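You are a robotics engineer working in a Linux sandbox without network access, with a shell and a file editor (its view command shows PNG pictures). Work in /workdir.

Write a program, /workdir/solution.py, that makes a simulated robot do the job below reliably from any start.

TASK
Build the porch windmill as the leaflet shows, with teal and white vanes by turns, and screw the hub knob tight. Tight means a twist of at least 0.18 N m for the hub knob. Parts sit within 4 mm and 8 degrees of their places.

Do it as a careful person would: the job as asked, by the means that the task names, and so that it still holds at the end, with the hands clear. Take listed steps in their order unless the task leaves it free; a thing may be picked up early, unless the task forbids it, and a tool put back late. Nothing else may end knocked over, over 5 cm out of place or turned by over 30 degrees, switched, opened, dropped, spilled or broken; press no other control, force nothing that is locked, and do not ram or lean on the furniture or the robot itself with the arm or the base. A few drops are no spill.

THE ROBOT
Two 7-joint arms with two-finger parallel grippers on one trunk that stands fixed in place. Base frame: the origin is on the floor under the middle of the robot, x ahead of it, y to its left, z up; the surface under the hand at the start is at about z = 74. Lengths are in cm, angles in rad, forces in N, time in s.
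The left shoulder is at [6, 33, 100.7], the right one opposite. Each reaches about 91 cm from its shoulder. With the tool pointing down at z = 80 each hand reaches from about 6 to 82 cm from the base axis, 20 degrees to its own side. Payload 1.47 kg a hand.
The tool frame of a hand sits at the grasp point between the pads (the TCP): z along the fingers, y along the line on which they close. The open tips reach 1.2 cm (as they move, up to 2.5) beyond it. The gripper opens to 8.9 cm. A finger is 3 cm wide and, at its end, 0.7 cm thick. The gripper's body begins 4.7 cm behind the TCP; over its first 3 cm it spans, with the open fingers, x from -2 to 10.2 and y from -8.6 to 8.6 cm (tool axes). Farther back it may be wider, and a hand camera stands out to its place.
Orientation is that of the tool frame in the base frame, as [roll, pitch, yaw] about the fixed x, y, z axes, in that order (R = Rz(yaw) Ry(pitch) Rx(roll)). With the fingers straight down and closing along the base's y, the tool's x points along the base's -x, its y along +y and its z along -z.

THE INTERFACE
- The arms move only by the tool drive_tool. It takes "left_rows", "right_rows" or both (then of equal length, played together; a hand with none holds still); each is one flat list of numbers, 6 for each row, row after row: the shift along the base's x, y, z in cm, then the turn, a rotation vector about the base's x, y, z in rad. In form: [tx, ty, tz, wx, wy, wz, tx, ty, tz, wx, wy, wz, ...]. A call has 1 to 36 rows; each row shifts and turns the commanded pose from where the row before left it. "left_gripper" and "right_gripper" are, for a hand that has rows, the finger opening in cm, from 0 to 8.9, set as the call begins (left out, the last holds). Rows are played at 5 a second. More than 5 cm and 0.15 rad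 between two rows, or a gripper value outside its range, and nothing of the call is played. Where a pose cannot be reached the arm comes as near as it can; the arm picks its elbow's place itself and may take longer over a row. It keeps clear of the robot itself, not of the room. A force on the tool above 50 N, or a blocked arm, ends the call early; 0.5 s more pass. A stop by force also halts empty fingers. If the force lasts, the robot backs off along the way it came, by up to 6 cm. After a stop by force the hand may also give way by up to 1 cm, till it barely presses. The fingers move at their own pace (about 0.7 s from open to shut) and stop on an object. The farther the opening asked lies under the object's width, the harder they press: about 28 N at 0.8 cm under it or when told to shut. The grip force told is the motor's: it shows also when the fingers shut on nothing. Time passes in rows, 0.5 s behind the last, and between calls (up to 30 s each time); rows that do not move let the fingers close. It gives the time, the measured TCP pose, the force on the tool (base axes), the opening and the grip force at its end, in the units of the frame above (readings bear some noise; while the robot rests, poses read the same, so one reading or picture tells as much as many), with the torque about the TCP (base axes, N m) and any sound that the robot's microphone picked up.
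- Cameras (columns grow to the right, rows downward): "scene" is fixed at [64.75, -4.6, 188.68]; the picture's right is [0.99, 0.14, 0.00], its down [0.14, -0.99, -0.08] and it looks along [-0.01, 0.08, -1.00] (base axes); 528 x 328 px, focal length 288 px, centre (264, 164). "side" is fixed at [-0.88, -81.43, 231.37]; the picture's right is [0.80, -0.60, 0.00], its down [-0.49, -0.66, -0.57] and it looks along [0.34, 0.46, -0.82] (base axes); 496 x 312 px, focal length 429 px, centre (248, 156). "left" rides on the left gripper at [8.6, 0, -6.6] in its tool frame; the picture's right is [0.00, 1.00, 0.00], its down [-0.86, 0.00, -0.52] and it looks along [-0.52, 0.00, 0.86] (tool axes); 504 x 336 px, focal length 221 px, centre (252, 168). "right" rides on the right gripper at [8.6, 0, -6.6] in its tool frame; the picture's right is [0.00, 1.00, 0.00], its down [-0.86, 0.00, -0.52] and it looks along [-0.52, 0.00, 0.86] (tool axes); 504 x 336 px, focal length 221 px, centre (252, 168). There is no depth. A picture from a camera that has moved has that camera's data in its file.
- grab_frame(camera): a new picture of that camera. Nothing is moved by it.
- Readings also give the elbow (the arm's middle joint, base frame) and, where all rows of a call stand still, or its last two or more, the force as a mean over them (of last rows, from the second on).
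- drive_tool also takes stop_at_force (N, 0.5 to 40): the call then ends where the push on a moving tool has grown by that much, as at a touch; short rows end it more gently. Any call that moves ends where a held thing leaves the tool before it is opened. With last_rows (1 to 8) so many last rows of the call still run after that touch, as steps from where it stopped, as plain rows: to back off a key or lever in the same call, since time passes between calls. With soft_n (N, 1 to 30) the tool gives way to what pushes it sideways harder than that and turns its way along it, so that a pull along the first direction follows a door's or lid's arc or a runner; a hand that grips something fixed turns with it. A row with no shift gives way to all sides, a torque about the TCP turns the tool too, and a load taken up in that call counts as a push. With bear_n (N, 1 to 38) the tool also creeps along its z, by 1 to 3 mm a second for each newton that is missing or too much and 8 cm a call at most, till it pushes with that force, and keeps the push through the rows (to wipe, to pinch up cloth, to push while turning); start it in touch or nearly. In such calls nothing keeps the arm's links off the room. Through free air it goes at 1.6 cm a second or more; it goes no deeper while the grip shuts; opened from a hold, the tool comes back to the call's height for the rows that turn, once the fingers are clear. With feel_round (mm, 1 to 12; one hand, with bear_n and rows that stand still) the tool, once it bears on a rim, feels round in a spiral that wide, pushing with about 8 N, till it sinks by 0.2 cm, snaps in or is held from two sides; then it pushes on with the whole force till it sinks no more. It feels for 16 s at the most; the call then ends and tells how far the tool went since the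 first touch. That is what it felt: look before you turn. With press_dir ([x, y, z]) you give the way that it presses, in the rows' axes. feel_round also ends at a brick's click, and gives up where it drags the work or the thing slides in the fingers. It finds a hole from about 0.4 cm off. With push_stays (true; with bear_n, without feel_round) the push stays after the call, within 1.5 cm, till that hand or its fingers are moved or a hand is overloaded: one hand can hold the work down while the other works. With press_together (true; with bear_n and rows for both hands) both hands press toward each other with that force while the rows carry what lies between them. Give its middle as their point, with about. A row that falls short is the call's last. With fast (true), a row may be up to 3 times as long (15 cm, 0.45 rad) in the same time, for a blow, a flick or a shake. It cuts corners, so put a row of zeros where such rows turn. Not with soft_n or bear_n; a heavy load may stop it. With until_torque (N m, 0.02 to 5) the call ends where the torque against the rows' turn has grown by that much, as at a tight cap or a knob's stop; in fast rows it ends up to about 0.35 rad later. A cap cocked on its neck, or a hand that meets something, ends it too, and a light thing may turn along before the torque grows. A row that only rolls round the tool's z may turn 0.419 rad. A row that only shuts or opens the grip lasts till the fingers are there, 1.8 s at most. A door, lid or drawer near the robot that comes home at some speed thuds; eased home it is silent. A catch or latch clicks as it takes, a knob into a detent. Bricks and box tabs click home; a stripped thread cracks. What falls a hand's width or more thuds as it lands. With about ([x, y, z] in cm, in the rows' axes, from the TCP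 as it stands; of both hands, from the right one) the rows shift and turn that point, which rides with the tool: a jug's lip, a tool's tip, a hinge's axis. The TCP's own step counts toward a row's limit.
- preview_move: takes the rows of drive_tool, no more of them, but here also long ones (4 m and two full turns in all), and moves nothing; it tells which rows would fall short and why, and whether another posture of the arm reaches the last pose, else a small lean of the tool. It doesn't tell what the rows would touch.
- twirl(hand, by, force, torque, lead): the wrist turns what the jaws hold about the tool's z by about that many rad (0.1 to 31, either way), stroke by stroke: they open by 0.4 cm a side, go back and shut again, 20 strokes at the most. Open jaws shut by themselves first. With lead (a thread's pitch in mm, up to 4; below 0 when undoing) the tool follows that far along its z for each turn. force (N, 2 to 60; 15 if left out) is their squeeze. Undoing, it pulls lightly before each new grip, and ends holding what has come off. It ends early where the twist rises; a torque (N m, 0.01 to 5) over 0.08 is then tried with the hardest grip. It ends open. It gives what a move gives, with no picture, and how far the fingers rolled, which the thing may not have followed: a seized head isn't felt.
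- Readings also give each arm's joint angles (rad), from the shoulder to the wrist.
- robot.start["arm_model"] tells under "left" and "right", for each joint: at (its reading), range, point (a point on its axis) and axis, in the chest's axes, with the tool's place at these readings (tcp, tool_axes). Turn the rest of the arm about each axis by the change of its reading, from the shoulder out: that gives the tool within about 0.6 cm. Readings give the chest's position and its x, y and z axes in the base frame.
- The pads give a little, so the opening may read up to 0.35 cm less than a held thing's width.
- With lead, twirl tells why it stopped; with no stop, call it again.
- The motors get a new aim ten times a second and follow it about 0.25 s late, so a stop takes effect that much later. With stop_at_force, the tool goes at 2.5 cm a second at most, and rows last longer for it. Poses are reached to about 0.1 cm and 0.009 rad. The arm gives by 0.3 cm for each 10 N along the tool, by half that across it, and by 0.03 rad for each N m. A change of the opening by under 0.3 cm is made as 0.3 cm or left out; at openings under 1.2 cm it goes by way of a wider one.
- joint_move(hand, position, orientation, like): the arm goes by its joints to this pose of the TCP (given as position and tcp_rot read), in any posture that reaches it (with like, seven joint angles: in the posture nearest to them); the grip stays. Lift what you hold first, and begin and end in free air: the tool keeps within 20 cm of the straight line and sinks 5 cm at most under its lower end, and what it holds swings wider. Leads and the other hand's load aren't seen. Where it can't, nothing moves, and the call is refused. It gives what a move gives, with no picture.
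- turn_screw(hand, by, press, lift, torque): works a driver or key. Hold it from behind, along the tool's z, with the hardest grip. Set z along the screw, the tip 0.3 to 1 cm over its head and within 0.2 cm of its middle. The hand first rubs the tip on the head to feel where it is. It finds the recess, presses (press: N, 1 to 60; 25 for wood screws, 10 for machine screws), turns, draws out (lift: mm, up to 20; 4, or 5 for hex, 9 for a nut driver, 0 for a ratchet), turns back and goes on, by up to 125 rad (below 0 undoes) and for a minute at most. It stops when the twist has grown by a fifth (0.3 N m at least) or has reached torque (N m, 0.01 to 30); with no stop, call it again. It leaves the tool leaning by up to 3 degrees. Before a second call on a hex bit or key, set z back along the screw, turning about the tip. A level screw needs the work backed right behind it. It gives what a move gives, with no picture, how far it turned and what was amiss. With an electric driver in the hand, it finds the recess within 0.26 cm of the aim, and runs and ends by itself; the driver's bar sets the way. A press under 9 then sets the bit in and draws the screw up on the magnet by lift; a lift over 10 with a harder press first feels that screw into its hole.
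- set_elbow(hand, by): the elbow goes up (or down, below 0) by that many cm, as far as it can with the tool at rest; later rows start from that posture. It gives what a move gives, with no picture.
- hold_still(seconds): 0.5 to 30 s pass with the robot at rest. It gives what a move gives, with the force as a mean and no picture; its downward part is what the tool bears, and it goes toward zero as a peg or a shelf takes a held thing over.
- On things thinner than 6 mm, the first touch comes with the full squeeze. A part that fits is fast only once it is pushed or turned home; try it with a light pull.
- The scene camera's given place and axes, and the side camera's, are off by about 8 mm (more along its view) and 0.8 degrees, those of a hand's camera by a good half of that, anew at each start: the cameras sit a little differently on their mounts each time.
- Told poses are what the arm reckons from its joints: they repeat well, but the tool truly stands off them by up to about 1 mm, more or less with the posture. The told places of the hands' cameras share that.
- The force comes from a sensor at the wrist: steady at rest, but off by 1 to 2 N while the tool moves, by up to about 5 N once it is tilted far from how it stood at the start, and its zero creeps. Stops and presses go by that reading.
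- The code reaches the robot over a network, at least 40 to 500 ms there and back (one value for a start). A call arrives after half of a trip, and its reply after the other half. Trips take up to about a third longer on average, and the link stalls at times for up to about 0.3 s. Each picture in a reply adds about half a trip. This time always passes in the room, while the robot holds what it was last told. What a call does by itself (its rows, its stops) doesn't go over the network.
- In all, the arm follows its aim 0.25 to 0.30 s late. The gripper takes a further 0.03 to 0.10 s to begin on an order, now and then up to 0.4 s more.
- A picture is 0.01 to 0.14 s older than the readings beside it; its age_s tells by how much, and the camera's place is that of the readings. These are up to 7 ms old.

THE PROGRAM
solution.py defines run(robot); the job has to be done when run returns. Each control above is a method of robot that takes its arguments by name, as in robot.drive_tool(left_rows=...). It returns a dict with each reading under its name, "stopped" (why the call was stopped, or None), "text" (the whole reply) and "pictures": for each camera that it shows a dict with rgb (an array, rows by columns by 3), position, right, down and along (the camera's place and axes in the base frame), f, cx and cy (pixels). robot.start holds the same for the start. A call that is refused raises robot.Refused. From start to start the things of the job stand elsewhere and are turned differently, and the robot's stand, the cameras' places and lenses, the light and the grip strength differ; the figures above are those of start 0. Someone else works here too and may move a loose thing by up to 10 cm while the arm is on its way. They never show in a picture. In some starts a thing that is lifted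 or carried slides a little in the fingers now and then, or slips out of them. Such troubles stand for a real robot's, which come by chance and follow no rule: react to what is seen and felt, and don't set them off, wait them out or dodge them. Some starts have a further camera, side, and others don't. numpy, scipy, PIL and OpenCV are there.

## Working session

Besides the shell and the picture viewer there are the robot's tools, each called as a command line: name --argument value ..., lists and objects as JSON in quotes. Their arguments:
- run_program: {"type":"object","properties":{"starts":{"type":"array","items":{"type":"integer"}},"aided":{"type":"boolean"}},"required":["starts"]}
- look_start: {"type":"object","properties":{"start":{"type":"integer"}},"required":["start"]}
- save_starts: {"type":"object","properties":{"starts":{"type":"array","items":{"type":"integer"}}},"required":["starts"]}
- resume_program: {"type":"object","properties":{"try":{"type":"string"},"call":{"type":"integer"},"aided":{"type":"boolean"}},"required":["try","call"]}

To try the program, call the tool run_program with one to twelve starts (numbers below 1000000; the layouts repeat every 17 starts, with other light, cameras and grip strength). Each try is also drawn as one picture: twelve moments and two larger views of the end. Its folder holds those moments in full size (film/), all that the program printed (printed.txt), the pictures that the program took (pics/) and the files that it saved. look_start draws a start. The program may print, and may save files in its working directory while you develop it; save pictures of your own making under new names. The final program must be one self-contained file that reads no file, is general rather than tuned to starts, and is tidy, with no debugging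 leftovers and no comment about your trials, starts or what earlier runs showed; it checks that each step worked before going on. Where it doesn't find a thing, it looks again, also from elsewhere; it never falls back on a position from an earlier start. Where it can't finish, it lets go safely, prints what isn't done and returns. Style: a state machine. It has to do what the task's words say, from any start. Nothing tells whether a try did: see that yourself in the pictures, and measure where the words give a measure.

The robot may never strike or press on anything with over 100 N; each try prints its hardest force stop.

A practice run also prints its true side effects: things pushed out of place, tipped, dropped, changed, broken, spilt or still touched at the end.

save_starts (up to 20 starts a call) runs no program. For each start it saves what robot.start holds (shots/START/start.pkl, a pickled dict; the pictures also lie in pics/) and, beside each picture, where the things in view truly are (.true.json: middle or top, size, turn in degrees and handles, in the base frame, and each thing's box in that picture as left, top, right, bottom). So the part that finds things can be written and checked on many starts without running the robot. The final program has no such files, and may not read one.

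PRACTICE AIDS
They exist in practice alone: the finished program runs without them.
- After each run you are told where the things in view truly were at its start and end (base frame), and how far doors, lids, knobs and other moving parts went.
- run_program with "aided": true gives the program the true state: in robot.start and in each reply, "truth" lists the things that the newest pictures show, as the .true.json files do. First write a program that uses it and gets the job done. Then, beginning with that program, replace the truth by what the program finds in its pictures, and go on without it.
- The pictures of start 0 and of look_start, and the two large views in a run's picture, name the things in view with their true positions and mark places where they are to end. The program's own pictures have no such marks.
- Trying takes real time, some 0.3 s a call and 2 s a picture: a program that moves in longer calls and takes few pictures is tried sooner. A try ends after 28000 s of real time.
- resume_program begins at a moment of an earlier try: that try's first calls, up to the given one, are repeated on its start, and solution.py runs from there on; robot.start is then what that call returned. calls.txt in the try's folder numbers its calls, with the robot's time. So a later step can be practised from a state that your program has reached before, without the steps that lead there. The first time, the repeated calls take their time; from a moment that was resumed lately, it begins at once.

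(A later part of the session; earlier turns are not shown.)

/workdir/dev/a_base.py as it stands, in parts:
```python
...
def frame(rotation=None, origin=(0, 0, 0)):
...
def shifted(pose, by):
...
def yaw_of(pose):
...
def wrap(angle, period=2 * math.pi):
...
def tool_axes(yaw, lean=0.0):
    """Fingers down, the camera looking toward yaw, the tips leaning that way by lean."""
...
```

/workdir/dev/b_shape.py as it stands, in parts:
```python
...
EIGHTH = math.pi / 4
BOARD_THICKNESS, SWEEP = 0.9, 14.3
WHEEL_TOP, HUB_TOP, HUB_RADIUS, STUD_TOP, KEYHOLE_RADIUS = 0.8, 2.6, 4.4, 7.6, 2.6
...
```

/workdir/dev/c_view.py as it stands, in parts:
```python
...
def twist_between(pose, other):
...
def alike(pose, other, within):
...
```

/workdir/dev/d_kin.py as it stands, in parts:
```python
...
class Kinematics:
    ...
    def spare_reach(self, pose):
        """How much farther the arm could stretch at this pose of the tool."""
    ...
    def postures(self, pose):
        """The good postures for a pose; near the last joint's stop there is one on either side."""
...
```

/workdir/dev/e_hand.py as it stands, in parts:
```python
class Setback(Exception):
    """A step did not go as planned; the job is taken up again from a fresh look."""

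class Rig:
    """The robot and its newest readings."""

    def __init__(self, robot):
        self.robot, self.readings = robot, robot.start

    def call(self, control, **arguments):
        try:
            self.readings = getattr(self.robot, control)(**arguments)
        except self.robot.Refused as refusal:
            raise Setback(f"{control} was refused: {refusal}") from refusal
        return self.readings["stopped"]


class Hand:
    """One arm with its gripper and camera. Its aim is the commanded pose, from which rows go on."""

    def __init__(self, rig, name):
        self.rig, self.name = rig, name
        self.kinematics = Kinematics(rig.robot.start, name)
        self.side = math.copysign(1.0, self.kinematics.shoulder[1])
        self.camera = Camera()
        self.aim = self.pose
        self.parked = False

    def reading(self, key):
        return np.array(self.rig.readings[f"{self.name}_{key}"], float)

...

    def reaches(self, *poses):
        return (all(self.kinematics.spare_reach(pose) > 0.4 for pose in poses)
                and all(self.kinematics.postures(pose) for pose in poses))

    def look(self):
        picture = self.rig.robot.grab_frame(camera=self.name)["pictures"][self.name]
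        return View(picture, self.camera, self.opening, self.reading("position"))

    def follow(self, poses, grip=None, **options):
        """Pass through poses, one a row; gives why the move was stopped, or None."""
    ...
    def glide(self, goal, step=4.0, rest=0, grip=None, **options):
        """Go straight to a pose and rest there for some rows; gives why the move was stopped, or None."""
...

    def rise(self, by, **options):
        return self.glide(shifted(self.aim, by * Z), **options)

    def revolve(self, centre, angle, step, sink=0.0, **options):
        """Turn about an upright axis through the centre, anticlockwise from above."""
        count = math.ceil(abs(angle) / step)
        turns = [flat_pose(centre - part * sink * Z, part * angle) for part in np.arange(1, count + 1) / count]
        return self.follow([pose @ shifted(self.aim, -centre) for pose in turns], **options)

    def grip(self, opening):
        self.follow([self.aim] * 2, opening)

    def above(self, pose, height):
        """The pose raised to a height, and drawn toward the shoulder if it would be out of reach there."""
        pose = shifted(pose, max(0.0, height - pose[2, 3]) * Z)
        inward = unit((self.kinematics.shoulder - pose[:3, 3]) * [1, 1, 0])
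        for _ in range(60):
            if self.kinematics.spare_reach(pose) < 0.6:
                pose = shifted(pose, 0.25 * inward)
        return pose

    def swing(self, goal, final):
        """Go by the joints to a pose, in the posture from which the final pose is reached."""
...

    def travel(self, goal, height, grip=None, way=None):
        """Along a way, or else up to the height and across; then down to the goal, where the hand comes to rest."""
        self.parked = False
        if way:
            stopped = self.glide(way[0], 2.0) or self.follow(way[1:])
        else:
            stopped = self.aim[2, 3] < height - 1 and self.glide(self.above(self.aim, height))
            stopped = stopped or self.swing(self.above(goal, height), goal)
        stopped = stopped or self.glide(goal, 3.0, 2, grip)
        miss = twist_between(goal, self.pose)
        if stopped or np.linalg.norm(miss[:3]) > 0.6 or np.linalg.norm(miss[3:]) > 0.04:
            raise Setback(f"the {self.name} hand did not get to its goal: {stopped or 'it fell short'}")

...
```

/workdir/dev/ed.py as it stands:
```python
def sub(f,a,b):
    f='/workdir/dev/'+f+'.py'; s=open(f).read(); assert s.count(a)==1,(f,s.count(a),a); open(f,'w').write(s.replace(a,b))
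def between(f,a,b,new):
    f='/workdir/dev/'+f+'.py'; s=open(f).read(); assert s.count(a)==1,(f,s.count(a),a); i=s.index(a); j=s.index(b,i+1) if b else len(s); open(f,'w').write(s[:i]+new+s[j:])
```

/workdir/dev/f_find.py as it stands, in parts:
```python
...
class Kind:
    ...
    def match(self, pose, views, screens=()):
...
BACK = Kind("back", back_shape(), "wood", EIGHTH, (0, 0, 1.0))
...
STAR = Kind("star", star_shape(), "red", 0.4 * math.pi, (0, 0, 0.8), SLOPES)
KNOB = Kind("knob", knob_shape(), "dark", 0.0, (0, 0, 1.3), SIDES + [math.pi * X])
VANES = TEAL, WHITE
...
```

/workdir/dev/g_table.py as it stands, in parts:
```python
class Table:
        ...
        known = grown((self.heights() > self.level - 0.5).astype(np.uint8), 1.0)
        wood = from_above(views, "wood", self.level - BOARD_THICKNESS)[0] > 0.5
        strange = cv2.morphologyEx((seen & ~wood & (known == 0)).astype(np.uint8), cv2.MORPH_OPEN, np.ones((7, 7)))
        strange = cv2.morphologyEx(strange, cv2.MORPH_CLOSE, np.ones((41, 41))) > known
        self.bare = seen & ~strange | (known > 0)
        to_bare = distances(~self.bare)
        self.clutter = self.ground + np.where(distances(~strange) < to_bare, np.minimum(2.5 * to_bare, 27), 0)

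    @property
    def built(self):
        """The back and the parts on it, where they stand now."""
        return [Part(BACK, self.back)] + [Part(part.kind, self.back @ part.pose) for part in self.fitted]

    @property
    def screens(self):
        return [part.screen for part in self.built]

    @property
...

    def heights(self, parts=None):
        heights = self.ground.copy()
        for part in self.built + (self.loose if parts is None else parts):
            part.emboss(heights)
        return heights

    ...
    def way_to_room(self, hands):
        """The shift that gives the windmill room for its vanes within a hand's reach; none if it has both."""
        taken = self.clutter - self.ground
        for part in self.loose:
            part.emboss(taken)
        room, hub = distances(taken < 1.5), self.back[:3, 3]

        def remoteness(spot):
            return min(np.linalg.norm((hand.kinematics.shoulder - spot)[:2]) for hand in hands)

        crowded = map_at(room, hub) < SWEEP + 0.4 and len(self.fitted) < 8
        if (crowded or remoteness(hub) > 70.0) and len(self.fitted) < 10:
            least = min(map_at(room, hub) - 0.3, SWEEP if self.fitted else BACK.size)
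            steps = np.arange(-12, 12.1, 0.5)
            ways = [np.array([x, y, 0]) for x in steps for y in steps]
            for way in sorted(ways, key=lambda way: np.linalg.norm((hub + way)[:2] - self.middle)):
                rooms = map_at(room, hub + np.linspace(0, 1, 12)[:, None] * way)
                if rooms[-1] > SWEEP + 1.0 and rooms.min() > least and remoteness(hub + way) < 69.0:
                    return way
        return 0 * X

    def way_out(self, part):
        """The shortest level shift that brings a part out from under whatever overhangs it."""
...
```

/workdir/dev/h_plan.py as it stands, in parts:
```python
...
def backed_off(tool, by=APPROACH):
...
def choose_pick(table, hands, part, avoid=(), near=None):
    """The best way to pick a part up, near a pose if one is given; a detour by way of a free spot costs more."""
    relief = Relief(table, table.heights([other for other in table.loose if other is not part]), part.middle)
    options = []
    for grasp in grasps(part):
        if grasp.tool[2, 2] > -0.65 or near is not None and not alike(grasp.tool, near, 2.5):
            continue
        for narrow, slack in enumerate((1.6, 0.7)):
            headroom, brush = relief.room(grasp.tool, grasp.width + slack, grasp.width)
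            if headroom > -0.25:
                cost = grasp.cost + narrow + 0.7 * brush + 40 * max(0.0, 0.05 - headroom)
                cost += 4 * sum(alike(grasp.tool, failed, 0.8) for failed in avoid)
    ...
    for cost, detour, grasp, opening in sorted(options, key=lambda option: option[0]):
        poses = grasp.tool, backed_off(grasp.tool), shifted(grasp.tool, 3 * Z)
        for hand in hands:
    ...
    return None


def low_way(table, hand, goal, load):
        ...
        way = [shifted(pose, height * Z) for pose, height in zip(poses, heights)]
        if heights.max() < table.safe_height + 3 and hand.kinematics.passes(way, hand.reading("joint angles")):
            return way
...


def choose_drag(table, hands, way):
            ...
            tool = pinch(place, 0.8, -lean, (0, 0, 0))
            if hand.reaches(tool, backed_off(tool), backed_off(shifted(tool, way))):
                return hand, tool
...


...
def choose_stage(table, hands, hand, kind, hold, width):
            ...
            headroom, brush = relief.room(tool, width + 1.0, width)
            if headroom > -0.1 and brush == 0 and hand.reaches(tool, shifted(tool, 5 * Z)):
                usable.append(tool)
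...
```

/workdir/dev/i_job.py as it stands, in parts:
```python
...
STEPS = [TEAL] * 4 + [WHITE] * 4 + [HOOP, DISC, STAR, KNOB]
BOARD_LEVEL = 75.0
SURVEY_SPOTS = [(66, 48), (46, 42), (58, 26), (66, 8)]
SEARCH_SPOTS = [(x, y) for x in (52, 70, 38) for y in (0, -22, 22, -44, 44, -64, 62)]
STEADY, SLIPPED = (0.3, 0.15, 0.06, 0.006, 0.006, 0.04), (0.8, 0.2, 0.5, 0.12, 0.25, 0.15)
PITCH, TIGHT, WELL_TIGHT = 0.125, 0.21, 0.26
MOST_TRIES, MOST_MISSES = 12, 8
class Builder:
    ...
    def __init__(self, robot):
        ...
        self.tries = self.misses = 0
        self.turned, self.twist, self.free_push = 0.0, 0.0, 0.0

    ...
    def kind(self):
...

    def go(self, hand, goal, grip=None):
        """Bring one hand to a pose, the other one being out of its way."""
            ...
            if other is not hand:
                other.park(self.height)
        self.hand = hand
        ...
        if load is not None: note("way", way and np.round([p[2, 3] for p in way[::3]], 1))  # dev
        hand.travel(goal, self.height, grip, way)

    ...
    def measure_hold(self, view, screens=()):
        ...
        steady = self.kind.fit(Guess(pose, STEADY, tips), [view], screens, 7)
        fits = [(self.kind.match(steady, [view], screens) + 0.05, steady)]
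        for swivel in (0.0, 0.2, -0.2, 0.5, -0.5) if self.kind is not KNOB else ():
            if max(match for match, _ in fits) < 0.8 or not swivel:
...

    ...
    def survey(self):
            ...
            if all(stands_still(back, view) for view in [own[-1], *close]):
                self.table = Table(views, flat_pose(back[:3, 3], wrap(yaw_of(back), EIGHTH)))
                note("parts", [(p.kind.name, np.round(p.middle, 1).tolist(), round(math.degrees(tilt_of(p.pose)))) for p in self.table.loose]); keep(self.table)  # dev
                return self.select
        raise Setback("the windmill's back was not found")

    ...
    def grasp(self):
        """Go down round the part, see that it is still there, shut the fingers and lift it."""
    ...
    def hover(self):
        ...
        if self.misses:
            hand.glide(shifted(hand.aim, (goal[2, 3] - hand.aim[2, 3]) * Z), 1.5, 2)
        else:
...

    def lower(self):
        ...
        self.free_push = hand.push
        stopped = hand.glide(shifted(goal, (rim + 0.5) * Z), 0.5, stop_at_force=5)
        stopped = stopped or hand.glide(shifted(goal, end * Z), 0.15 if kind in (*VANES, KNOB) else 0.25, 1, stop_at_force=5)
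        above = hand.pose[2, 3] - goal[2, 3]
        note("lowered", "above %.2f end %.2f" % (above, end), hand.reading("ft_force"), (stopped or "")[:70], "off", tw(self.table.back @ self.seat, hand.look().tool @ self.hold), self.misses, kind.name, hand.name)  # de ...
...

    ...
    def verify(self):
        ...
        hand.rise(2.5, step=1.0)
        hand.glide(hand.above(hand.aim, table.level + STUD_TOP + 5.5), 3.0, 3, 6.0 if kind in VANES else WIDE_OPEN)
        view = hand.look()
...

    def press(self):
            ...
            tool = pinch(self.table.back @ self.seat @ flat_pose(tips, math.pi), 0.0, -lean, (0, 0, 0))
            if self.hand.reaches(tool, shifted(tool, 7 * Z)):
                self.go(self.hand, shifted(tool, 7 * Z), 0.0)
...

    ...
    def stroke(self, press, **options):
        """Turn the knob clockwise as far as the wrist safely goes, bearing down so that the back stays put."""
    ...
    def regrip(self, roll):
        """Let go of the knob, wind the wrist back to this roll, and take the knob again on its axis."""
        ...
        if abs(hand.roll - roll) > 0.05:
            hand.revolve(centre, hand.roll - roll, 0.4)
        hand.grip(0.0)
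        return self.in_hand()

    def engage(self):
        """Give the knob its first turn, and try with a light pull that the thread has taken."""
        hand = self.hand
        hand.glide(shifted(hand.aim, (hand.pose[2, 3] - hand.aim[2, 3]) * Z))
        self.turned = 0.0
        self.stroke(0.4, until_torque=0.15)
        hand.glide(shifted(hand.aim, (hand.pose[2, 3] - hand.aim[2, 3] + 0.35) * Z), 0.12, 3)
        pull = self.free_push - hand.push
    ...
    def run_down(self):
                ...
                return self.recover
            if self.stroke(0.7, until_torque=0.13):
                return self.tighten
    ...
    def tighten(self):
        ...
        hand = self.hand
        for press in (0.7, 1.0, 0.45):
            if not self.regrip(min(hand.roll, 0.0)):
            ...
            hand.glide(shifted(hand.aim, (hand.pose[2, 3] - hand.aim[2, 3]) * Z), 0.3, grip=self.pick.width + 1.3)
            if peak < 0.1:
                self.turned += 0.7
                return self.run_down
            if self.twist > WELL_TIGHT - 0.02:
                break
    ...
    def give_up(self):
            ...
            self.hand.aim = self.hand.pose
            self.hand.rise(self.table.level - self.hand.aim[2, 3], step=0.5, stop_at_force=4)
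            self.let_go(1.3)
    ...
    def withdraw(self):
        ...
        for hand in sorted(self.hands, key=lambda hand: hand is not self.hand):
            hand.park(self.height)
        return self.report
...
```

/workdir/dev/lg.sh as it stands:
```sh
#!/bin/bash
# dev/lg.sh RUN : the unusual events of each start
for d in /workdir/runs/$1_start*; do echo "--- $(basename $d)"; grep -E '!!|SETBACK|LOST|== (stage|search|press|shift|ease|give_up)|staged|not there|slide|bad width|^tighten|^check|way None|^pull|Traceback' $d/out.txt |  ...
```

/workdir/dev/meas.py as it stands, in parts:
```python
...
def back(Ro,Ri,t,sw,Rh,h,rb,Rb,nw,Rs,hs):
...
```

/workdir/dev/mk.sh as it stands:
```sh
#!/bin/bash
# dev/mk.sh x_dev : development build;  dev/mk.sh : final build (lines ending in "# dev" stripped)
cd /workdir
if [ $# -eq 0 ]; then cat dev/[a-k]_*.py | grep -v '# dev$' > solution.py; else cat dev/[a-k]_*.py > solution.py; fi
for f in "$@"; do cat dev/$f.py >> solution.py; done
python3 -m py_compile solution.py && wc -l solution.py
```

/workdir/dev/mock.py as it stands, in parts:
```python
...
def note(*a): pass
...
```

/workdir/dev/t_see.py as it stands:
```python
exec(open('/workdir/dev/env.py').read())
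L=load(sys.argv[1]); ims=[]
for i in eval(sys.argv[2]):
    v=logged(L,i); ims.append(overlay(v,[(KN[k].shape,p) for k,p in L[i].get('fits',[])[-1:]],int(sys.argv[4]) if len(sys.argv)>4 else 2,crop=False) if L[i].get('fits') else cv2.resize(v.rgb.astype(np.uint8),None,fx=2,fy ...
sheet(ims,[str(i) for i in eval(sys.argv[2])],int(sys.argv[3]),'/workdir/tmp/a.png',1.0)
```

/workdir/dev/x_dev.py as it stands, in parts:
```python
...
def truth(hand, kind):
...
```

```bash
cd /workdir && cat > tmp/e1.py <<'EOF'
import sys; sys.path.insert(0,'/workdir/dev')
from ed import *
between('e_hand','class Rig:','class Hand:','''class Rig:
    """The robot, its newest readings, and the height at which its hands pass over everything."""

    def __init__(self, robot):
        self.robot, self.readings = robot, robot.start
        self.height = BOARD_LEVEL + 17

    def call(self, control, **arguments):
        """Work a control; gives why it was stopped or refused, or None."""
        try:
            self.readings = getattr(self.robot, control)(**arguments)
        except self.robot.Refused as refusal:
            return f"{control} was refused: {refusal}"
        return self.readings["stopped"]


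''')
sub('e_hand','''        self.parked = False

    def reading''','''        self.parked = False
        self.barred = []

    def reading''')
between('e_hand','    def reaches(self','    def look(self','''    def reaches(self, goal, *onward):
        """Whether the hand can travel to a goal, which it has not lately failed to do, and go on to further poses."""
        if any(self.rig.readings["time_s"] < until and alike(goal, pose, 3.0) for pose, until in self.barred):
            return False
        return (all(self.kinematics.spare_reach(pose) > 0.4 for pose in (goal, *onward))
                and all(self.kinematics.postures(pose) for pose in (goal, *onward, self.above(goal))))

''')
sub('e_hand','''    def rise(self, by, **options):
        return self.glide(shifted(self.aim, by * Z), **options)
''','''    def rise(self, by, **options):
        return self.glide(shifted(self.aim, by * Z), **options)

    def move_to_height(self, height, **options):
        return self.rise(height - self.aim[2, 3], **options)

    def home_in(self):
        """Correct the aim where the arm has come to rest beside it."""
        goal = self.aim
        for allowed in (0.035, 0.05, 0.07):
            off = (self.pose - goal)[:3, 3] * [1, 1, 0]
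            if np.linalg.norm(off) > allowed:
                self.aim = shifted(goal, 0.8 * off)
                self.glide(goal, rest=1)
''')
between('e_hand','    def above(self','        inward','''    def above(self, pose, under=0.0):
        """The pose raised to the travel height or so far under it, and drawn inward if it is out of reach there."""
        pose = shifted(pose, max(0.0, self.rig.height - under - pose[2, 3]) * Z)
''')
between('e_hand','    def travel(self',None,'''    def travel(self, goal, grip=None, way=None):
        """Along a way, or else up to the travel height and across; then down to the goal, to rest there."""
        self.parked = False
        if way:
            stopped = self.glide(way[0], 2.0) or self.follow(way[1:])
        else:
            stopped = self.aim[2, 3] < self.rig.height - 1 and self.glide(self.above(self.aim))
            stopped = stopped or self.swing(self.above(goal), goal)
        stopped = stopped or self.glide(goal, 3.0, 2, grip)
        miss = twist_between(goal, self.pose)
        if not stopped and (np.linalg.norm(miss[:3]) > 0.6 or np.linalg.norm(miss[3:]) > 0.04):
            stopped = "it fell short"
        if stopped:
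            if "left the tool" not in stopped:
                self.barred.append((goal, self.rig.readings["time_s"] + 150))
            raise Setback(f"the {self.name} hand did not get to its goal: {stopped}")

    def park(self):
        if not self.parked:
            self.travel(frame(tool_axes(math.pi), [38, 52 * self.side, self.rig.height + 8]))
            self.parked = True
''')
sub('b_shape','BOARD_THICKNESS, SWEEP = 0.9, 14.3','BOARD_LEVEL, BOARD_THICKNESS, SWEEP = 75.0, 0.9, 14.3')
sub('i_job','BOARD_LEVEL = 75.0\n','')
between('g_table','    @property\n    def safe_height','    def heights(self','')
sub('h_plan','table.safe_height + 3','hand.rig.height + 3')
sub('h_plan','poses = grasp.tool, backed_off(grasp.tool), shifted','poses = backed_off(grasp.tool), grasp.tool, shifted')
sub('h_plan','hand.reaches(tool, backed_off(tool), backed_off(shifted','hand.reaches(backed_off(tool), tool, backed_off(shifted')
sub('h_plan','hand.reaches(tool, shifted(tool, 5 * Z))','hand.reaches(shifted(tool, 4 * Z), tool)')
between('i_job','    @property\n    def height','    def go(self','')
sub('i_job','other.park(self.height)','other.park()')
sub('i_job','hand.park(self.height)','hand.park()')
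sub('i_job','hand.travel(goal, self.height, grip, way)','hand.travel(goal, grip, way)')
sub('i_job','''wrap(yaw_of(back), EIGHTH)))
''','''wrap(yaw_of(back), EIGHTH)))
                self.rig.height = self.table.level + STUD_TOP + 8.0
''')
sub('i_job','hand.above(hand.aim, table.level + STUD_TOP + 5.5)','hand.above(hand.aim, 2.5)')
sub('i_job','self.hand.reaches(tool, shifted(tool, 7 * Z))','self.hand.reaches(shifted(tool, 7 * Z), tool)')
sub('i_job','''        fits = [(self.kind.match(steady, [view], screens) + 0.05, steady)]
''','''        fits = [(self.kind.match(each, [view], screens) + bonus, each) for each, bonus in ((pose, 0.07), (steady, 0.05))]
''')
sub('i_job','hand.glide(shifted(hand.aim, (goal[2, 3] - hand.aim[2, 3]) * Z), 1.5, 2)','hand.move_to_height(goal[2, 3], step=1.5, rest=2)')
sub('i_job','''        stopped = hand.glide(shifted(goal, (rim + 0.5) * Z), 0.5, stop_at_force=5)
        stopped = stopped or hand.glide(shifted(goal, end * Z), 0.15 if kind in (*VANES, KNOB) else 0.25, 1, stop_at_force=5)
''','''        stopped = hand.glide(shifted(goal, (rim + 0.4) * Z), 0.5, 1, stop_at_force=5)
        if not stopped:
            note("homing", (hand.pose - hand.aim)[:3, 3])  # dev
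            hand.home_in()
            note("homed", (hand.pose - hand.aim)[:3, 3])  # dev
            stopped = hand.glide(shifted(goal, end * Z), 0.15 if kind in (*VANES, KNOB) else 0.25, 1, stop_at_force=5)
''')
sub('i_job','''            hand.revolve(centre, hand.roll - roll, 0.4)
        hand.grip(0.0)
''','''            hand.revolve(centre, hand.roll - roll, 0.4)
        hand.home_in()
        self.free_twist = hand.twist
        hand.grip(0.0)
''')
sub('i_job','self.turned, self.twist, self.free_push = 0.0, 0.0, 0.0','self.turned = self.twist = self.free_push = self.free_twist = 0.0')
sub('i_job','''        hand.glide(shifted(hand.aim, (hand.pose[2, 3] - hand.aim[2, 3]) * Z))
        self.turned = 0.0
''','''        hand.move_to_height(hand.pose[2, 3])
        self.turned = 0.0
''')
sub('i_job','hand.glide(shifted(hand.aim, (hand.pose[2, 3] - hand.aim[2, 3] + 0.35) * Z), 0.12, 3)','hand.move_to_height(hand.pose[2, 3] + 0.35, step=0.12, rest=3)')
sub('i_job','self.stroke(0.7, until_torque=0.13)','self.stroke(0.5, until_torque=0.13)')
between('i_job','        for press in (0.7, 1.0, 0.45):','            if peak < 0.1','''        for press in (0.45, 0.7, 0.3):
            if not self.regrip(min(hand.roll, 0.0)):
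                return self.recover
            hand.rise(-press, step=0.3)
            twists, floor = [0.0], hand.pose[2, 3] - 0.45
            while len(twists) < 22 and np.mean(twists[-2:]) < WELL_TIGHT and hand.pose[2, 3] > floor:
                hand.revolve(self.table.back[:3, 3], -0.05, 0.05)
                twists.append(hand.twist - self.free_twist)
            peak = np.convolve(twists, [0.5, 0.5]).max()
            note("tighten", "zero %.3f" % self.free_twist, np.array(twists), hand.push, "peak %.3f" % peak, truth(hand, KNOB), truth(hand, BACK), truth(hand, STAR))  # dev
            self.twist = max(self.twist, peak)
            hand.move_to_height(hand.pose[2, 3], step=0.3, grip=self.pick.width + 1.3)
''')
sub('i_job','self.turned += 0.7','self.turned += 1.0')
sub('i_job','self.twist > WELL_TIGHT - 0.02','self.twist > WELL_TIGHT - 0.025')
sub('i_job','0.125, 0.21, 0.26','0.125, 0.21, 0.27')
sub('i_job','self.hand.rise(self.table.level - self.hand.aim[2, 3], step=0.5, stop_at_force=4)','self.hand.move_to_height(self.table.level, step=0.5, stop_at_force=4)')
EOF
python3 tmp/e1.py && dev/mk.sh x_dev && grep -n 'height' dev/[a-i]_*.py | grep -E 'safe_height|self\.height'
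```

```text
1935 solution.py
dev/e_hand.py:12:        self.height = BOARD_LEVEL + 17
dev/g_table.py:17:        known = grown((self.heights() > self.level - 0.5).astype(np.uint8), 1.0)
dev/g_table.py:37:        return self.ground, self.heights([])
dev/g_table.py:112:        tops = grown(np.where(self.heights() > self.level + 0.1, self.heights(), 0), 0.3)
```

```bash
cd /workdir && cat > tmp/e2.py <<'EOF'
import sys; sys.path.insert(0,'/workdir/dev')
from ed import *
sub('h_plan','''            return way
    return None
''','''            return way
        note("no way", heights.max(), spin, start[:3, 3], goal[:3, 3], hand.roll)  # dev
    return None
''')
EOF
python3 tmp/e2.py && dev/mk.sh x_dev && nproc
```

```text
1936 solution.py
2
```

run_program --starts '[51,55,56,57,59,61]' --aided true

```text
start 51: the program ran to its end; ended at 864 s after 500 calls; force stops 0; side effects: none; picture: runs/024_start51/film.png
truly, at the start (base frame, cm): windmill back middle [63.5, 2.0, 78.7], turned -90.0 degrees; windmill vane middle [55.6, 22.1, 76.3], turned 0.0 degrees; windmill vane middle [73.3, 20.5, 76.3], turned -31.0 degrees; windmill vane middle [55.7, 31.8, 76.3], turned 0.0 degrees; windmill vane middle [71.7, 31.7, 76.3], turned 0.0 degrees; windmill vane middle [55.8, 41.5, 76.3], turned 0.0 degrees; windmill vane middle [76.0, 44.4, 76.3], turned 12.0 degrees; windmill vane middle [51.3, -19.4, 76.3], turned -90.0 degrees; windmill vane middle [49.2, -39.8, 76.3], turned -65.0 degrees; spoked hoop middle [69.5, -23.0, 76.1], turned -90.0 degrees; hub disc middle [80.0, -37.6, 75.4], turned 176.0 degrees; barn star middle [67.3, -38.9, 75.3], turned 88.0 degrees; hub knob middle [58.1, -39.4, 76.0], turned 28.0 degrees; project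 board middle [63.5, 2.0, 74.4], turned -90.0 degrees
truly, at the end (base frame, cm): windmill back middle [63.3, 2.0, 78.7], turned -89.0 degrees; windmill vane middle [63.1, 10.0, 77.1], turned 92.0 degrees; windmill vane middle [68.9, 7.9, 77.1], turned 47.0 degrees; windmill vane middle [57.8, -3.9, 77.1], turned -133.0 degrees; windmill vane middle [63.5, -6.2, 77.1], turned -88.0 degrees; windmill vane middle [71.4, 2.1, 77.1], turned 1.0 degrees; windmill vane middle [55.2, 1.8, 77.1], turned -179.0 degrees; windmill vane middle [69.1, -3.6, 77.1], turned -44.0 degrees; windmill vane middle [57.5, 7.5, 77.1], turned 136.0 degrees; spoked hoop middle [63.3, 1.9, 78.7], turned -134.0 degrees; hub disc middle [63.3, 2.0, 80.4], turned -48.0 degrees; barn star middle [63.1, 1.9, 81.3], turned 126.0 degrees; hub knob middle [63.3, 2.0, 82.9], turned -19.0 degrees; yellow t-shirt middle [56.7, -57.9, 77.4], its own corners (two of the hem, then the upper outer ends) [[66.4, -54.7, 74.3], [57.1, -54.4, 74.1], [49.8, -50.7, 74.4], [60.1, -67.5, 74.1]], the middle of its top edge [47.2, -62.0, 75.1], 23% lying open
the windmill is built; the knob took 0.33 N m

start 55: the program ran to its end; ended at 1181 s after 614 calls; force stops 0; side effects: none; picture: runs/024_start55/film.png
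truly, at the start (base frame, cm): windmill back middle [68.0, -8.0, 78.7], turned -90.0 degrees; windmill vane middle [60.0, 12.0, 76.3], turned 0.0 degrees; windmill vane middle [76.0, 12.0, 76.3], turned 0.0 degrees; windmill vane middle [60.0, 21.7, 76.3], turned 0.0 degrees; windmill vane middle [82.6, 21.8, 76.3], turned -164.0 degrees; windmill vane middle [60.0, 31.4, 76.3], turned 0.0 degrees; windmill vane middle [76.0, 31.4, 76.3], turned 0.0 degrees; windmill vane middle [56.0, -29.5, 76.3], turned -90.0 degrees; windmill vane middle [56.0, -44.5, 76.3], turned -90.0 degrees; spoked hoop middle [74.2, -33.0, 76.1], turned -90.0 degrees; hub disc middle [81.2, -50.5, 75.4], turned 56.0 degrees; barn star middle [71.1, -52.3, 75.3], turned -89.0 degrees; hub knob middle [64.0, -51.6, 76.0], turned -64.0 degrees; project board middle [68.0, -8.0, 74.4], turned -90.0 degrees
truly, at the end (base frame, cm): windmill back middle [68.1, -7.9, 78.7], turned -91.0 degrees; windmill vane middle [59.9, -7.7, 77.1], turned 178.0 degrees; windmill vane middle [73.8, -2.2, 77.1], turned 44.0 degrees; windmill vane middle [62.3, -2.2, 77.1], turned 135.0 degrees; windmill vane middle [68.0, -16.0, 77.1], turned -90.0 degrees; windmill vane middle [68.1, 0.2, 77.1], turned 90.0 degrees; windmill vane middle [76.2, -8.0, 77.1], turned -1.0 degrees; windmill vane middle [73.7, -13.7, 77.1], turned -46.0 degrees; windmill vane middle [62.2, -13.5, 77.1], turned -136.0 degrees; spoked hoop middle [68.1, -7.9, 78.7], turned 179.0 degrees; hub disc middle [68.1, -7.9, 80.4], turned 166.0 degrees; barn star middle [68.3, -7.9, 81.3], turned -91.0 degrees; hub knob middle [68.1, -7.9, 82.9], turned -130.0 degrees; yellow t-shirt middle [61.7, -67.9, 77.4], its own corners (two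 of the hem, then the upper outer ends) [[71.4, -64.7, 74.3], [62.2, -64.4, 74.1], [54.8, -60.7, 74.4], [65.1, -77.4, 74.1]], the middle of its top edge [52.2, -72.0, 75.1], 23% lying open
the windmill is built; the knob took 0.27 N m

start 56: the program ran to its end; ended at 983 s after 557 calls; force stops 0; side effects: none; picture: runs/024_start56/film.png
truly, at the start (base frame, cm): windmill back middle [66.8, 1.7, 78.7], turned -89.0 degrees; windmill vane middle [58.4, 21.5, 76.3], turned 1.0 degrees; windmill vane middle [74.4, 21.8, 76.3], turned 1.0 degrees; windmill vane middle [58.2, 31.2, 76.3], turned 1.0 degrees; windmill vane middle [74.2, 31.5, 76.3], turned 1.0 degrees; windmill vane middle [58.0, 40.9, 76.3], turned 1.0 degrees; windmill vane middle [80.8, 45.8, 76.3], turned -36.0 degrees; windmill vane middle [55.2, -20.1, 76.3], turned -89.0 degrees; windmill vane middle [48.2, -39.0, 75.9], turned 161.0 degrees; spoked hoop middle [73.5, -23.2, 76.1], turned -89.0 degrees; hub disc middle [82.4, -42.6, 75.3], turned -71.0 degrees; barn star middle [71.2, -39.7, 75.3], turned -178.0 degrees; hub knob middle [63.5, -40.1, 76.0], turned -51.0 degrees; project board middle [66.8, 1.7, 74.4], turned -89.0 degrees
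truly, at the end (base frame, cm): windmill back middle [66.8, 1.7, 78.7], turned -89.0 degrees; windmill vane middle [67.1, -6.3, 77.1], turned -87.0 degrees; windmill vane middle [60.9, 7.3, 77.1], turned 137.0 degrees; windmill vane middle [72.4, 7.6, 77.1], turned 46.0 degrees; windmill vane middle [58.7, 1.7, 77.1], turned -180.0 degrees; windmill vane middle [66.7, 9.9, 77.1], turned 91.0 degrees; windmill vane middle [74.9, 1.9, 77.1], turned 1.0 degrees; windmill vane middle [61.2, -4.1, 77.1], turned -134.0 degrees; windmill vane middle [72.6, -3.8, 77.1], turned -44.0 degrees; spoked hoop middle [66.7, 1.8, 78.7], turned -179.0 degrees; hub disc middle [66.8, 1.8, 80.4], turned -2.0 degrees; barn star middle [66.9, 1.5, 81.3], turned -163.0 degrees; hub knob middle [66.8, 1.7, 82.9], turned -105.0 degrees; yellow t-shirt middle [61.7, -57.9, 77.4], its own corners (two of the hem, then the upper outer ends) [[71.4, -54.7, 74.3], [62.1, -54.4, 74.1], [54.8, -50.7, 74.4], [65.1, -67.4, 74.1]], the middle of its top edge [52.2, -62.0, 75.1], 23% lying open
setback: the right hand did not get to its goal: joint_move was refused: it found no way there; nothing moved
the windmill is built; the knob took 0.29 N m

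start 57: the program ran to its end; ended at 1041 s after 559 calls; force stops 0; side effects: none; picture: runs/024_start57/film.png
truly, at the start (base frame, cm): windmill back middle [63.0, 7.0, 78.7], turned -90.0 degrees; windmill vane middle [55.0, 27.0, 76.3], turned 0.0 degrees; windmill vane middle [71.0, 27.0, 76.3], turned 0.0 degrees; windmill vane middle [55.0, 36.7, 76.3], turned 0.0 degrees; windmill vane middle [71.0, 36.7, 76.3], turned 0.0 degrees; windmill vane middle [55.0, 46.4, 76.3], turned 0.0 degrees; windmill vane middle [71.0, 46.4, 76.3], turned 0.0 degrees; windmill vane middle [51.0, -14.5, 76.3], turned -90.0 degrees; windmill vane middle [50.6, -29.1, 76.3], turned 121.0 degrees; spoked hoop middle [69.2, -18.0, 76.1], turned -90.0 degrees; hub disc middle [79.5, -37.2, 75.3], turned 163.0 degrees; barn star middle [65.3, -35.0, 75.3], turned -2.0 degrees; hub knob middle [59.0, -31.5, 76.0], turned -90.0 degrees; project board middle [63.0, 7.0, 74.4], turned -90.0 degrees
truly, at the end (base frame, cm): windmill back middle [56.6, 9.2, 78.7], turned -91.0 degrees; windmill vane middle [56.8, 17.2, 77.1], turned 89.0 degrees; windmill vane middle [62.5, 14.7, 77.1], turned 43.0 degrees; windmill vane middle [62.2, 3.4, 77.1], turned -46.0 degrees; windmill vane middle [48.5, 9.4, 77.1], turned 179.0 degrees; windmill vane middle [64.6, 9.1, 77.1], turned -1.0 degrees; windmill vane middle [56.3, 1.1, 77.1], turned -92.0 degrees; windmill vane middle [50.7, 3.6, 77.1], turned -136.0 degrees; windmill vane middle [51.0, 15.0, 77.1], turned 134.0 degrees; spoked hoop middle [56.5, 9.1, 78.7], turned -136.0 degrees; hub disc middle [56.5, 9.2, 80.4], turned 128.0 degrees; barn star middle [56.3, 9.4, 81.3], turned 52.0 degrees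; hub knob middle [56.6, 9.2, 82.9], turned -112.0 degrees; yellow t-shirt middle [56.7, -52.9, 77.4], its own corners (two of the hem, then the upper outer ends) [[66.4, -49.7, 74.3], [57.1, -49.4, 74.1], [49.8, -45.7, 74.4], [60.1, -62.4, 74.1]], the middle of its top edge [47.2, -57.0, 75.1], 23% lying open
setback: the windmill's back was not found
setback: the left hand did not get to its goal: stopped in row 3 (left hand): the held thing left the tool; the commanded pose is now the measured one
the windmill is built; the knob took 0.30 N m

start 59: the program ran to its end; ended at 671 s after 460 calls; force stops 0; side effects: none; picture: runs/024_start59/film.png
truly, at the start (base frame, cm): windmill back middle [63.1, 11.1, 78.7], turned -91.0 degrees; windmill vane middle [55.4, 31.2, 76.3], turned -1.0 degrees; windmill vane middle [71.4, 31.0, 76.3], turned -1.0 degrees; windmill vane middle [55.5, 40.9, 76.3], turned -1.0 degrees; windmill vane middle [71.5, 40.7, 76.3], turned -1.0 degrees; windmill vane middle [55.6, 50.6, 76.3], turned -1.0 degrees; windmill vane middle [71.2, 55.5, 76.2], turned 63.0 degrees; windmill vane middle [50.9, -10.2, 76.3], turned -91.0 degrees; windmill vane middle [47.5, -33.0, 76.2], turned -63.0 degrees; spoked hoop middle [69.0, -14.0, 76.1], turned -91.0 degrees; hub disc middle [78.7, -32.4, 75.4], turned -156.0 degrees; barn star middle [64.5, -32.7, 75.3], turned -173.0 degrees; hub knob middle [58.0, -29.2, 76.0], turned -63.0 degrees; project board middle [63.1, 11.1, 74.4], turned -91.0 degrees
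truly, at the end (base frame, cm): windmill back middle [63.1, 11.1, 78.7], turned -91.0 degrees; windmill vane middle [63.1, 3.0, 77.1], turned -89.0 degrees; windmill vane middle [57.4, 16.8, 77.1], turned 135.0 degrees; windmill vane middle [68.9, 16.7, 77.1], turned 44.0 degrees; windmill vane middle [63.2, 19.1, 77.1], turned 89.0 degrees; windmill vane middle [71.2, 11.0, 77.1], turned -1.0 degrees; windmill vane middle [55.0, 11.2, 77.1], turned 179.0 degrees; windmill vane middle [68.7, 5.3, 77.1], turned -46.0 degrees; windmill vane middle [57.4, 5.4, 77.1], turned -136.0 degrees; spoked hoop middle [63.1, 11.1, 78.7], turned 180.0 degrees; hub disc middle [63.1, 11.1, 80.4], turned -179.0 degrees; barn star middle [63.4, 11.1, 81.3], turned -91.0 degrees; hub knob middle [58.8, -1.3, 76.0], turned 35.0 degrees; yellow t-shirt middle [56.7, -47.9, 77.4], its own corners (two of the hem, then the upper outer ends) [[66.4, -44.7, 74.3], [57.1, -44.4, 74.1], [49.8, -40.7, 74.4], [60.1, -57.5, 74.1]], the middle of its top edge [47.2, -52.0, 75.1], 23% lying open
setback: the right hand did not get to its goal: stopped (right hand): the held thing left the tool; the commanded pose is now the measured one
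not fitted: knob; the hub knob is not known to be tight

start 61: the program ran to its end; ended at 248 s after 186 calls; force stops 0; side effects: none; picture: runs/024_start61/film.png
truly, at the start (base frame, cm): windmill back middle [63.2, 12.0, 78.7], turned -90.0 degrees; windmill vane middle [55.3, 32.0, 76.3], turned 0.0 degrees; windmill vane middle [71.3, 31.9, 76.3], turned 0.0 degrees; windmill vane middle [55.4, 41.7, 76.3], turned 0.0 degrees; windmill vane middle [71.4, 41.6, 76.3], turned 0.0 degrees; windmill vane middle [55.4, 51.4, 76.3], turned 0.0 degrees; windmill vane middle [76.4, 56.8, 75.4], turned -177.0 degrees; windmill vane middle [51.1, -9.5, 76.3], turned -90.0 degrees; windmill vane middle [46.6, -29.0, 76.3], turned -64.0 degrees; spoked hoop middle [69.3, -13.1, 76.1], turned -90.0 degrees; hub disc middle [76.1, -33.0, 75.2], turned 45.0 degrees; barn star middle [66.7, -27.9, 75.3], turned -90.0 degrees; hub knob middle [60.3, -30.8, 76.0], turned -55.0 degrees; project board middle [63.2, 12.0, 74.4], turned -90.0 degrees
truly, at the end (base frame, cm): windmill back middle [63.2, 12.0, 78.7], turned -90.0 degrees; windmill vane middle [71.2, 11.9, 77.1], turned 0.0 degrees; windmill vane middle [71.3, 31.9, 76.3], turned 0.0 degrees; windmill vane middle [55.4, 41.7, 76.3], turned 0.0 degrees; windmill vane middle [63.2, 20.0, 77.1], turned 89.0 degrees; windmill vane middle [63.2, 3.9, 77.1], turned -90.0 degrees; windmill vane middle [76.4, 56.8, 75.4], turned -177.0 degrees; windmill vane middle [51.1, -9.5, 76.3], turned -90.0 degrees; windmill vane middle [46.6, -29.0, 76.3], turned -64.0 degrees; spoked hoop middle [69.3, -13.1, 76.1], turned -90.0 degrees; hub disc middle [76.1, -33.0, 75.2], turned 45.0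 degrees; barn star middle [66.7, -27.9, 75.3], turned -90.0 degrees; hub knob middle [60.3, -30.8, 76.0], turned -55.0 degrees; yellow t-shirt middle [56.7, -47.9, 77.4], its own corners (two of the hem, then the upper outer ends) [[66.4, -44.7, 74.3], [57.1, -44.4, 74.1], [49.8, -40.7, 74.4], [60.1, -57.5, 74.1]], the middle of its top edge [47.2, -52.0, 75.1], 23% lying open
not fitted: teal vane, white vane, white vane, white vane, white vane, hoop, disc, star, knob; the hub knob is not known to be tight
```

```bash
cd /workdir && dev/lg.sh 024 200
```

```text
--- 024_start51
way None
way None
way None
pull 3.9 ('TRUE', [63.4, 2.1, 83.7], 114.0, 0)
tighten zero 0.000 [0.   0.24 0.19 0.22 0.14 0.1  0.14 0.24 0.21 0.32 0.34] 5.4 peak 0.330 ('TRUE', [63.3, 2.0, 82.9], -19.0, 0) ('TRUE', [63.3, 2.0, 78.7], -89.0, 0) ('TRUE', [63.1, 1.9, 81.3], 126.0
check [ 0.05 -0.03 -0.04  0.11  0.03 -0.87] 0.91
check [-0.02 -0.01 -0.05 -0.14  0.53  1.09] 0.58
--- 024_start55
== stage 217.5
staged [ 39.94 -13.5   75.52] 0.22 stopped in row 10 (left hand): the force on the tool changed by as much as was asked; the commanded pose now lies on the row's line, as far along as the tool got 0.6
== stage 279.6
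staged [41.53 13.41 75.54] 0.27 None 1.2
way None
== stage 670.8
staged [ 40.02 -13.47  75.52] 0.06 None 0.2
way None
way None
way None
pull 3.4 ('TRUE', [68.0, -8.0, 83.7], 12.0, 0)
tighten zero 0.000 [0.   0.24 0.27 0.27] 4.9 peak 0.270 ('TRUE', [68.1, -7.9, 82.9], -130.0, 0) ('TRUE', [68.1, -7.9, 78.7], -91.0, 0) ('TRUE', [68.3, -7.9, 81.3], -91.0, 0)
check [ 0.02 -0.03 -0.05  0.07 -0.04  0.25] 0.87
check [-0.03 -0.03 -0.04 -0.06  0.53 -2.17] 0.56
lowered above 1.07 end 1.06 [ 0.4 -0.1 -0.1]  off [-0.01  0.04  1.08  0.08  0.11 -0.04] 1 teal vane left
lowered above 1.22 end 1.16 [ 0.4 -0.8 -0.1]  off [-0.05 -0.02  1.21  0.01  0.16 -0.16] 1 teal vane right
lowered above 1.69 end 1.11 [ 0.4 -1.  -0.2] stopped in row 7 (right hand): the force on the tool changed by as muc off [-0.02  0.05  1.74  0.09  0.43  0.07] 1 white vane right
lowered above 1.17 end 1.13 [ 1.  -0.6 -0.2]  off [-0.02 -0.06  1.13 -0.14 -0.02 -0.02] 2 white vane right
lowered above 1.07 end 1.10 [ 0.7 -0.3 -0.5]  off [ 0.05  0.02  1.08 -0.02 -0.1  -0.28] 1 white vane right
--- 024_start56
   !! 289.2 drive_tool ['stopped in row 3 (right hand): the held thing left the tool; the commanded pose is now the measured one']
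LOST [ 55.15 -17.13  84.28]
way None
way None
way None
SETBACK the right hand did not get to its goal: joint_move was refused: it found no way there; nothing moved
== stage 503.6
way None
staged [40.03 13.51 75.58] 0.09 None -0.8
way None
== ease 706.2
way None
pull 3.6 ('TRUE', [66.8, 1.7, 83.7], 36.0, 0)
tighten zero 0.010 [0.   0.1  0.06 0.04 0.14 0.15 0.21 0.21 0.26 0.31] 3.1 peak 0.285 ('TRUE', [66.8, 1.7, 82.9], -105.0, 0) ('TRUE', [66.8, 1.7, 78.7], -89.0, 0) ('TRUE', [66.9, 1.5, 81.3], -163.0, 0
check [ 0.04 -0.06 -0.02  0.27  0.04 -1.77] 0.96
check [-0.04 -0.03 -0.07  0.04  0.6  -0.69] 0.56
--- 024_start57
SETBACK the windmill's back was not found
   !! 502.0 drive_tool ['stopped in row 3 (left hand): the held thing left the tool; the commanded pose is now the measured one']
SETBACK the left hand did not get to its goal: stopped in row 3 (left hand): the held thing left the tool; the commanded pose is now the measured one
LOST [65.11 22.04 90.23]
way None
way None
way None
way None
pull 3.7 ('TRUE', [56.5, 9.2, 83.7], 12.0, 0)
tighten zero 0.000 [0.   0.16 0.14 0.16 0.3  0.3 ] 5.5 peak 0.300 ('TRUE', [56.5, 9.2, 82.9], -111.0, 0) ('TRUE', [56.6, 9.2, 78.7], -91.0, 0) ('TRUE', [56.3, 9.4, 81.3], 52.0, 0)
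check [ 0.01  0.02 -0.01  0.26  0.18 -0.87] 0.95
check [-0.01  0.   -0.03  0.07  0.89 -0.39] 0.72
lowered above 1.19 end 1.14 [0.3 0.1 0. ]  off [ 0.05  0.03  1.18  0.02 -0.11  0.04] 1 teal vane left
--- 024_start59
way None
way None
way None
== stage 582.4
way None
   !! 586.1 joint_move ['heard: thud', 'stopped (right hand): the held thing left the tool; the commanded pose is now the measured one']
SETBACK the right hand did not get to its goal: stopped (right hand): the held thing left the tool; the commanded pose is now the measured one
LOST [ 54.42 -11.49  92.73]
== search 606.4
== give_up 661.3
lowered above 1.55 end 1.25 [ 0.7 -0.4  0.1] stopped in row 8 (left hand): the force on the tool changed by as much off [-0.03 -0.    1.57 -0.12  0.36 -0.21] 1 white vane left
lowered above 1.57 end 1.25 [ 0.4 -0.4  0.4] stopped in row 6 (left hand): the force on the tool changed by as much off [-0.02 -0.06  1.57 -0.12  0.32 -0.15] 2 white vane left
lowered above 1.16 end 1.25 [ 0.7 -0.4  0.3]  off [ 0.    0.01  1.18 -0.07  0.21 -0.26] 3 white vane left
--- 024_start61
== give_up 243.7
```

```bash
cd /workdir && tail -n 62 runs/024_start61/out.txt | cut -c1-260; head -4 runs/024_start61/out.txt | cut -c1-900
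```

```text
   #33
== approach 201.8
== select 201.8
== inspect 201.8
teal vane [73.97 56.73 75.58] moved [-0.   -0.   -0.02] match 0.9 tilt 0.27
   #34
== approach 205.6
== select 205.6
== inspect 205.6
teal vane [73.96 56.74 75.6 ] moved [-0.01  0.    0.02] match 0.89 tilt 0.5
   #35
== approach 209.4
== select 209.4
== inspect 209.4
teal vane [73.97 56.74 75.69] moved [0.01 0.01 0.1 ] match 0.88 tilt 0.9
   #36
== approach 213.3
== select 213.3
== inspect 213.3
teal vane [73.98 56.74 75.59] moved [ 0.01 -0.   -0.1 ] match 0.92 tilt 0.41
   #37
== approach 217.3
== select 217.3
== inspect 217.3
teal vane [73.98 56.74 75.58] moved [ 0.    0.01 -0.01] match 0.92 tilt 0.36
   #38
== approach 221.0
== select 221.0
== inspect 221.0
teal vane [73.97 56.73 75.59] moved [-0.01 -0.01  0.01] match 0.93 tilt 0.37
   #39
== approach 224.8
== select 224.8
== inspect 224.8
teal vane [73.97 56.75 75.59] moved [ 0.    0.01 -0.  ] match 0.93 tilt 0.42
   #40
== approach 228.5
== select 228.5
== inspect 228.5
teal vane [73.97 56.74 75.58] moved [-0.   -0.01 -0.  ] match 0.92 tilt 0.36
   #41
== approach 232.3
== select 232.3
== inspect 232.3
teal vane [73.97 56.74 75.58] moved [-0.  0.  0.] match 0.92 tilt 0.37
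   #42
== approach 236.2
== select 236.2
== inspect 236.2
teal vane [73.96 56.75 75.59] moved [-0.01  0.    0.  ] match 0.93 tilt 0.39
   #43
== approach 240.0
== select 240.0
== inspect 240.0
teal vane [73.94 56.75 75.58] moved [-0.02  0.   -0.01] match 0.91 tilt 0.38
   #44
== approach 243.7
== select 243.7
== give_up 243.7
== withdraw 243.7
== report 248.3
cpu 17.73
== survey 0.0
cal [63.2  11.99 74.88] [array([ 0.46, -0.24,  0.84,  0.1 ,  0.08,  0.15]), array([ 0.22, -0.05, -1.06, -0.41, -0.6 , -0.  ])] [1.0, 0.96]
parts [('white vane', [57.7, 41.7, 76.5], 1), ('teal vane', [57.7, 32.0, 76.5], 1), ('white vane', [47.6, -31.1, 76.4], 1), ('teal vane', [57.8, 51.4, 76.5], 0), ('disc', [76.1, -33.1, 75.6], 15), ('teal vane', [73.7, 41.6, 76.4], 1), ('star', [66.5, -27.9, 75.7], 1), ('white vane', [73.7, 31.9, 76.5], 1), ('teal vane', [74.0, 56.7, 75.5], 1), ('knob', [60.4, -30.8, 76.1], 0), ('white vane', [51.1, -11.9, 76.5], 1), ('hoop', [69.3, -13.1, 76.1], 0)]
== select 56.0
```

```bash
cd /workdir && tail -n 60 runs/024_start59/out.txt | cut -c1-260
```

```text
== inspect 558.6
knob [ 57.9  -29.25  76.2 ] moved [-0.09  0.03  0.  ] match 0.8 tilt 0.24
   #96
== approach 565.5
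pick right cost 8.0 open 4.2 [-0.01  0.01 -3.11  0.17  0.16 -2.47] change [ 0.02  0.01 -0.01  0.09 -0.84  0.55] 0.77
   #97
== grasp 573.7
down None [0.06 0.02 0.01] 0.5 0.61
   #98
== weigh_up 581.4
hold [-0.03  0.01 -0.05  0.09 -0.17 -0.08] [0.57 0.85] 2.69
   #99
== stage 582.4
no way 81.38 0.0 [ 57.9  -29.25  81.01] [35.6  13.51 81.2 ] -2.8
no way 81.38 -6.28 [ 57.9  -29.25  81.01] [35.6  13.51 81.2 ] -2.8
way None
   !! 586.1 joint_move ['heard: thud', 'stopped (right hand): the held thing left the tool; the commanded pose is now the measured one']
SETBACK the right hand did not get to its goal: stopped (right hand): the held thing left the tool; the commanded pose is now the measured one
== recover 586.1
LOST [ 54.42 -11.49  92.73]
== review 594.0
back [-0.04 -0.04  0.05  0.    0.    0.14] 0.81
review [0.91 0.88 0.85 0.87 0.85 0.87 0.89 0.84 0.65 0.98 0.97]
== select 606.4
== search 606.4
== select 613.9
== inspect 613.9
knob [58.88 -1.38 76.26] moved [-0.01 -0.2  -0.  ] match 0.56 tilt 34.25
   #103
== approach 627.2
== select 627.2
== inspect 627.2
knob [58.84 -1.42 76.27] moved [-0.04 -0.04  0.01] match 0.51 tilt 51.41
   #104
== approach 633.7
== select 633.7
== inspect 633.7
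knob [58.87 -1.46 76.31] moved [ 0.03 -0.04  0.03] match 0.55 tilt 48.36
   #105
== approach 640.7
== select 640.7
== inspect 640.7
knob [58.88 -1.41 76.33] moved [0.01 0.05 0.02] match 0.55 tilt 43.03
   #106
== approach 647.4
== select 647.4
== inspect 647.4
knob [58.91 -1.51 76.25] moved [ 0.03 -0.1  -0.08] match 0.53 tilt 32.04
   #107
== approach 654.4
== select 654.4
== inspect 654.4
knob [58.87 -1.43 76.31] moved [-0.04  0.09  0.07] match 0.55 tilt 45.7
   #108
== approach 661.3
== select 661.3
== give_up 661.3
== withdraw 661.3
== report 670.8
cpu 80.63
```

```bash
cd /workdir && python3 dev/t_see.py 024_start61 "[2,0,34]" 3 && cp tmp/a.png tmp/b.png && python3 dev/t_see.py 024_start59 "[100,101,102,103]" 2
```

```text
(no output)
```

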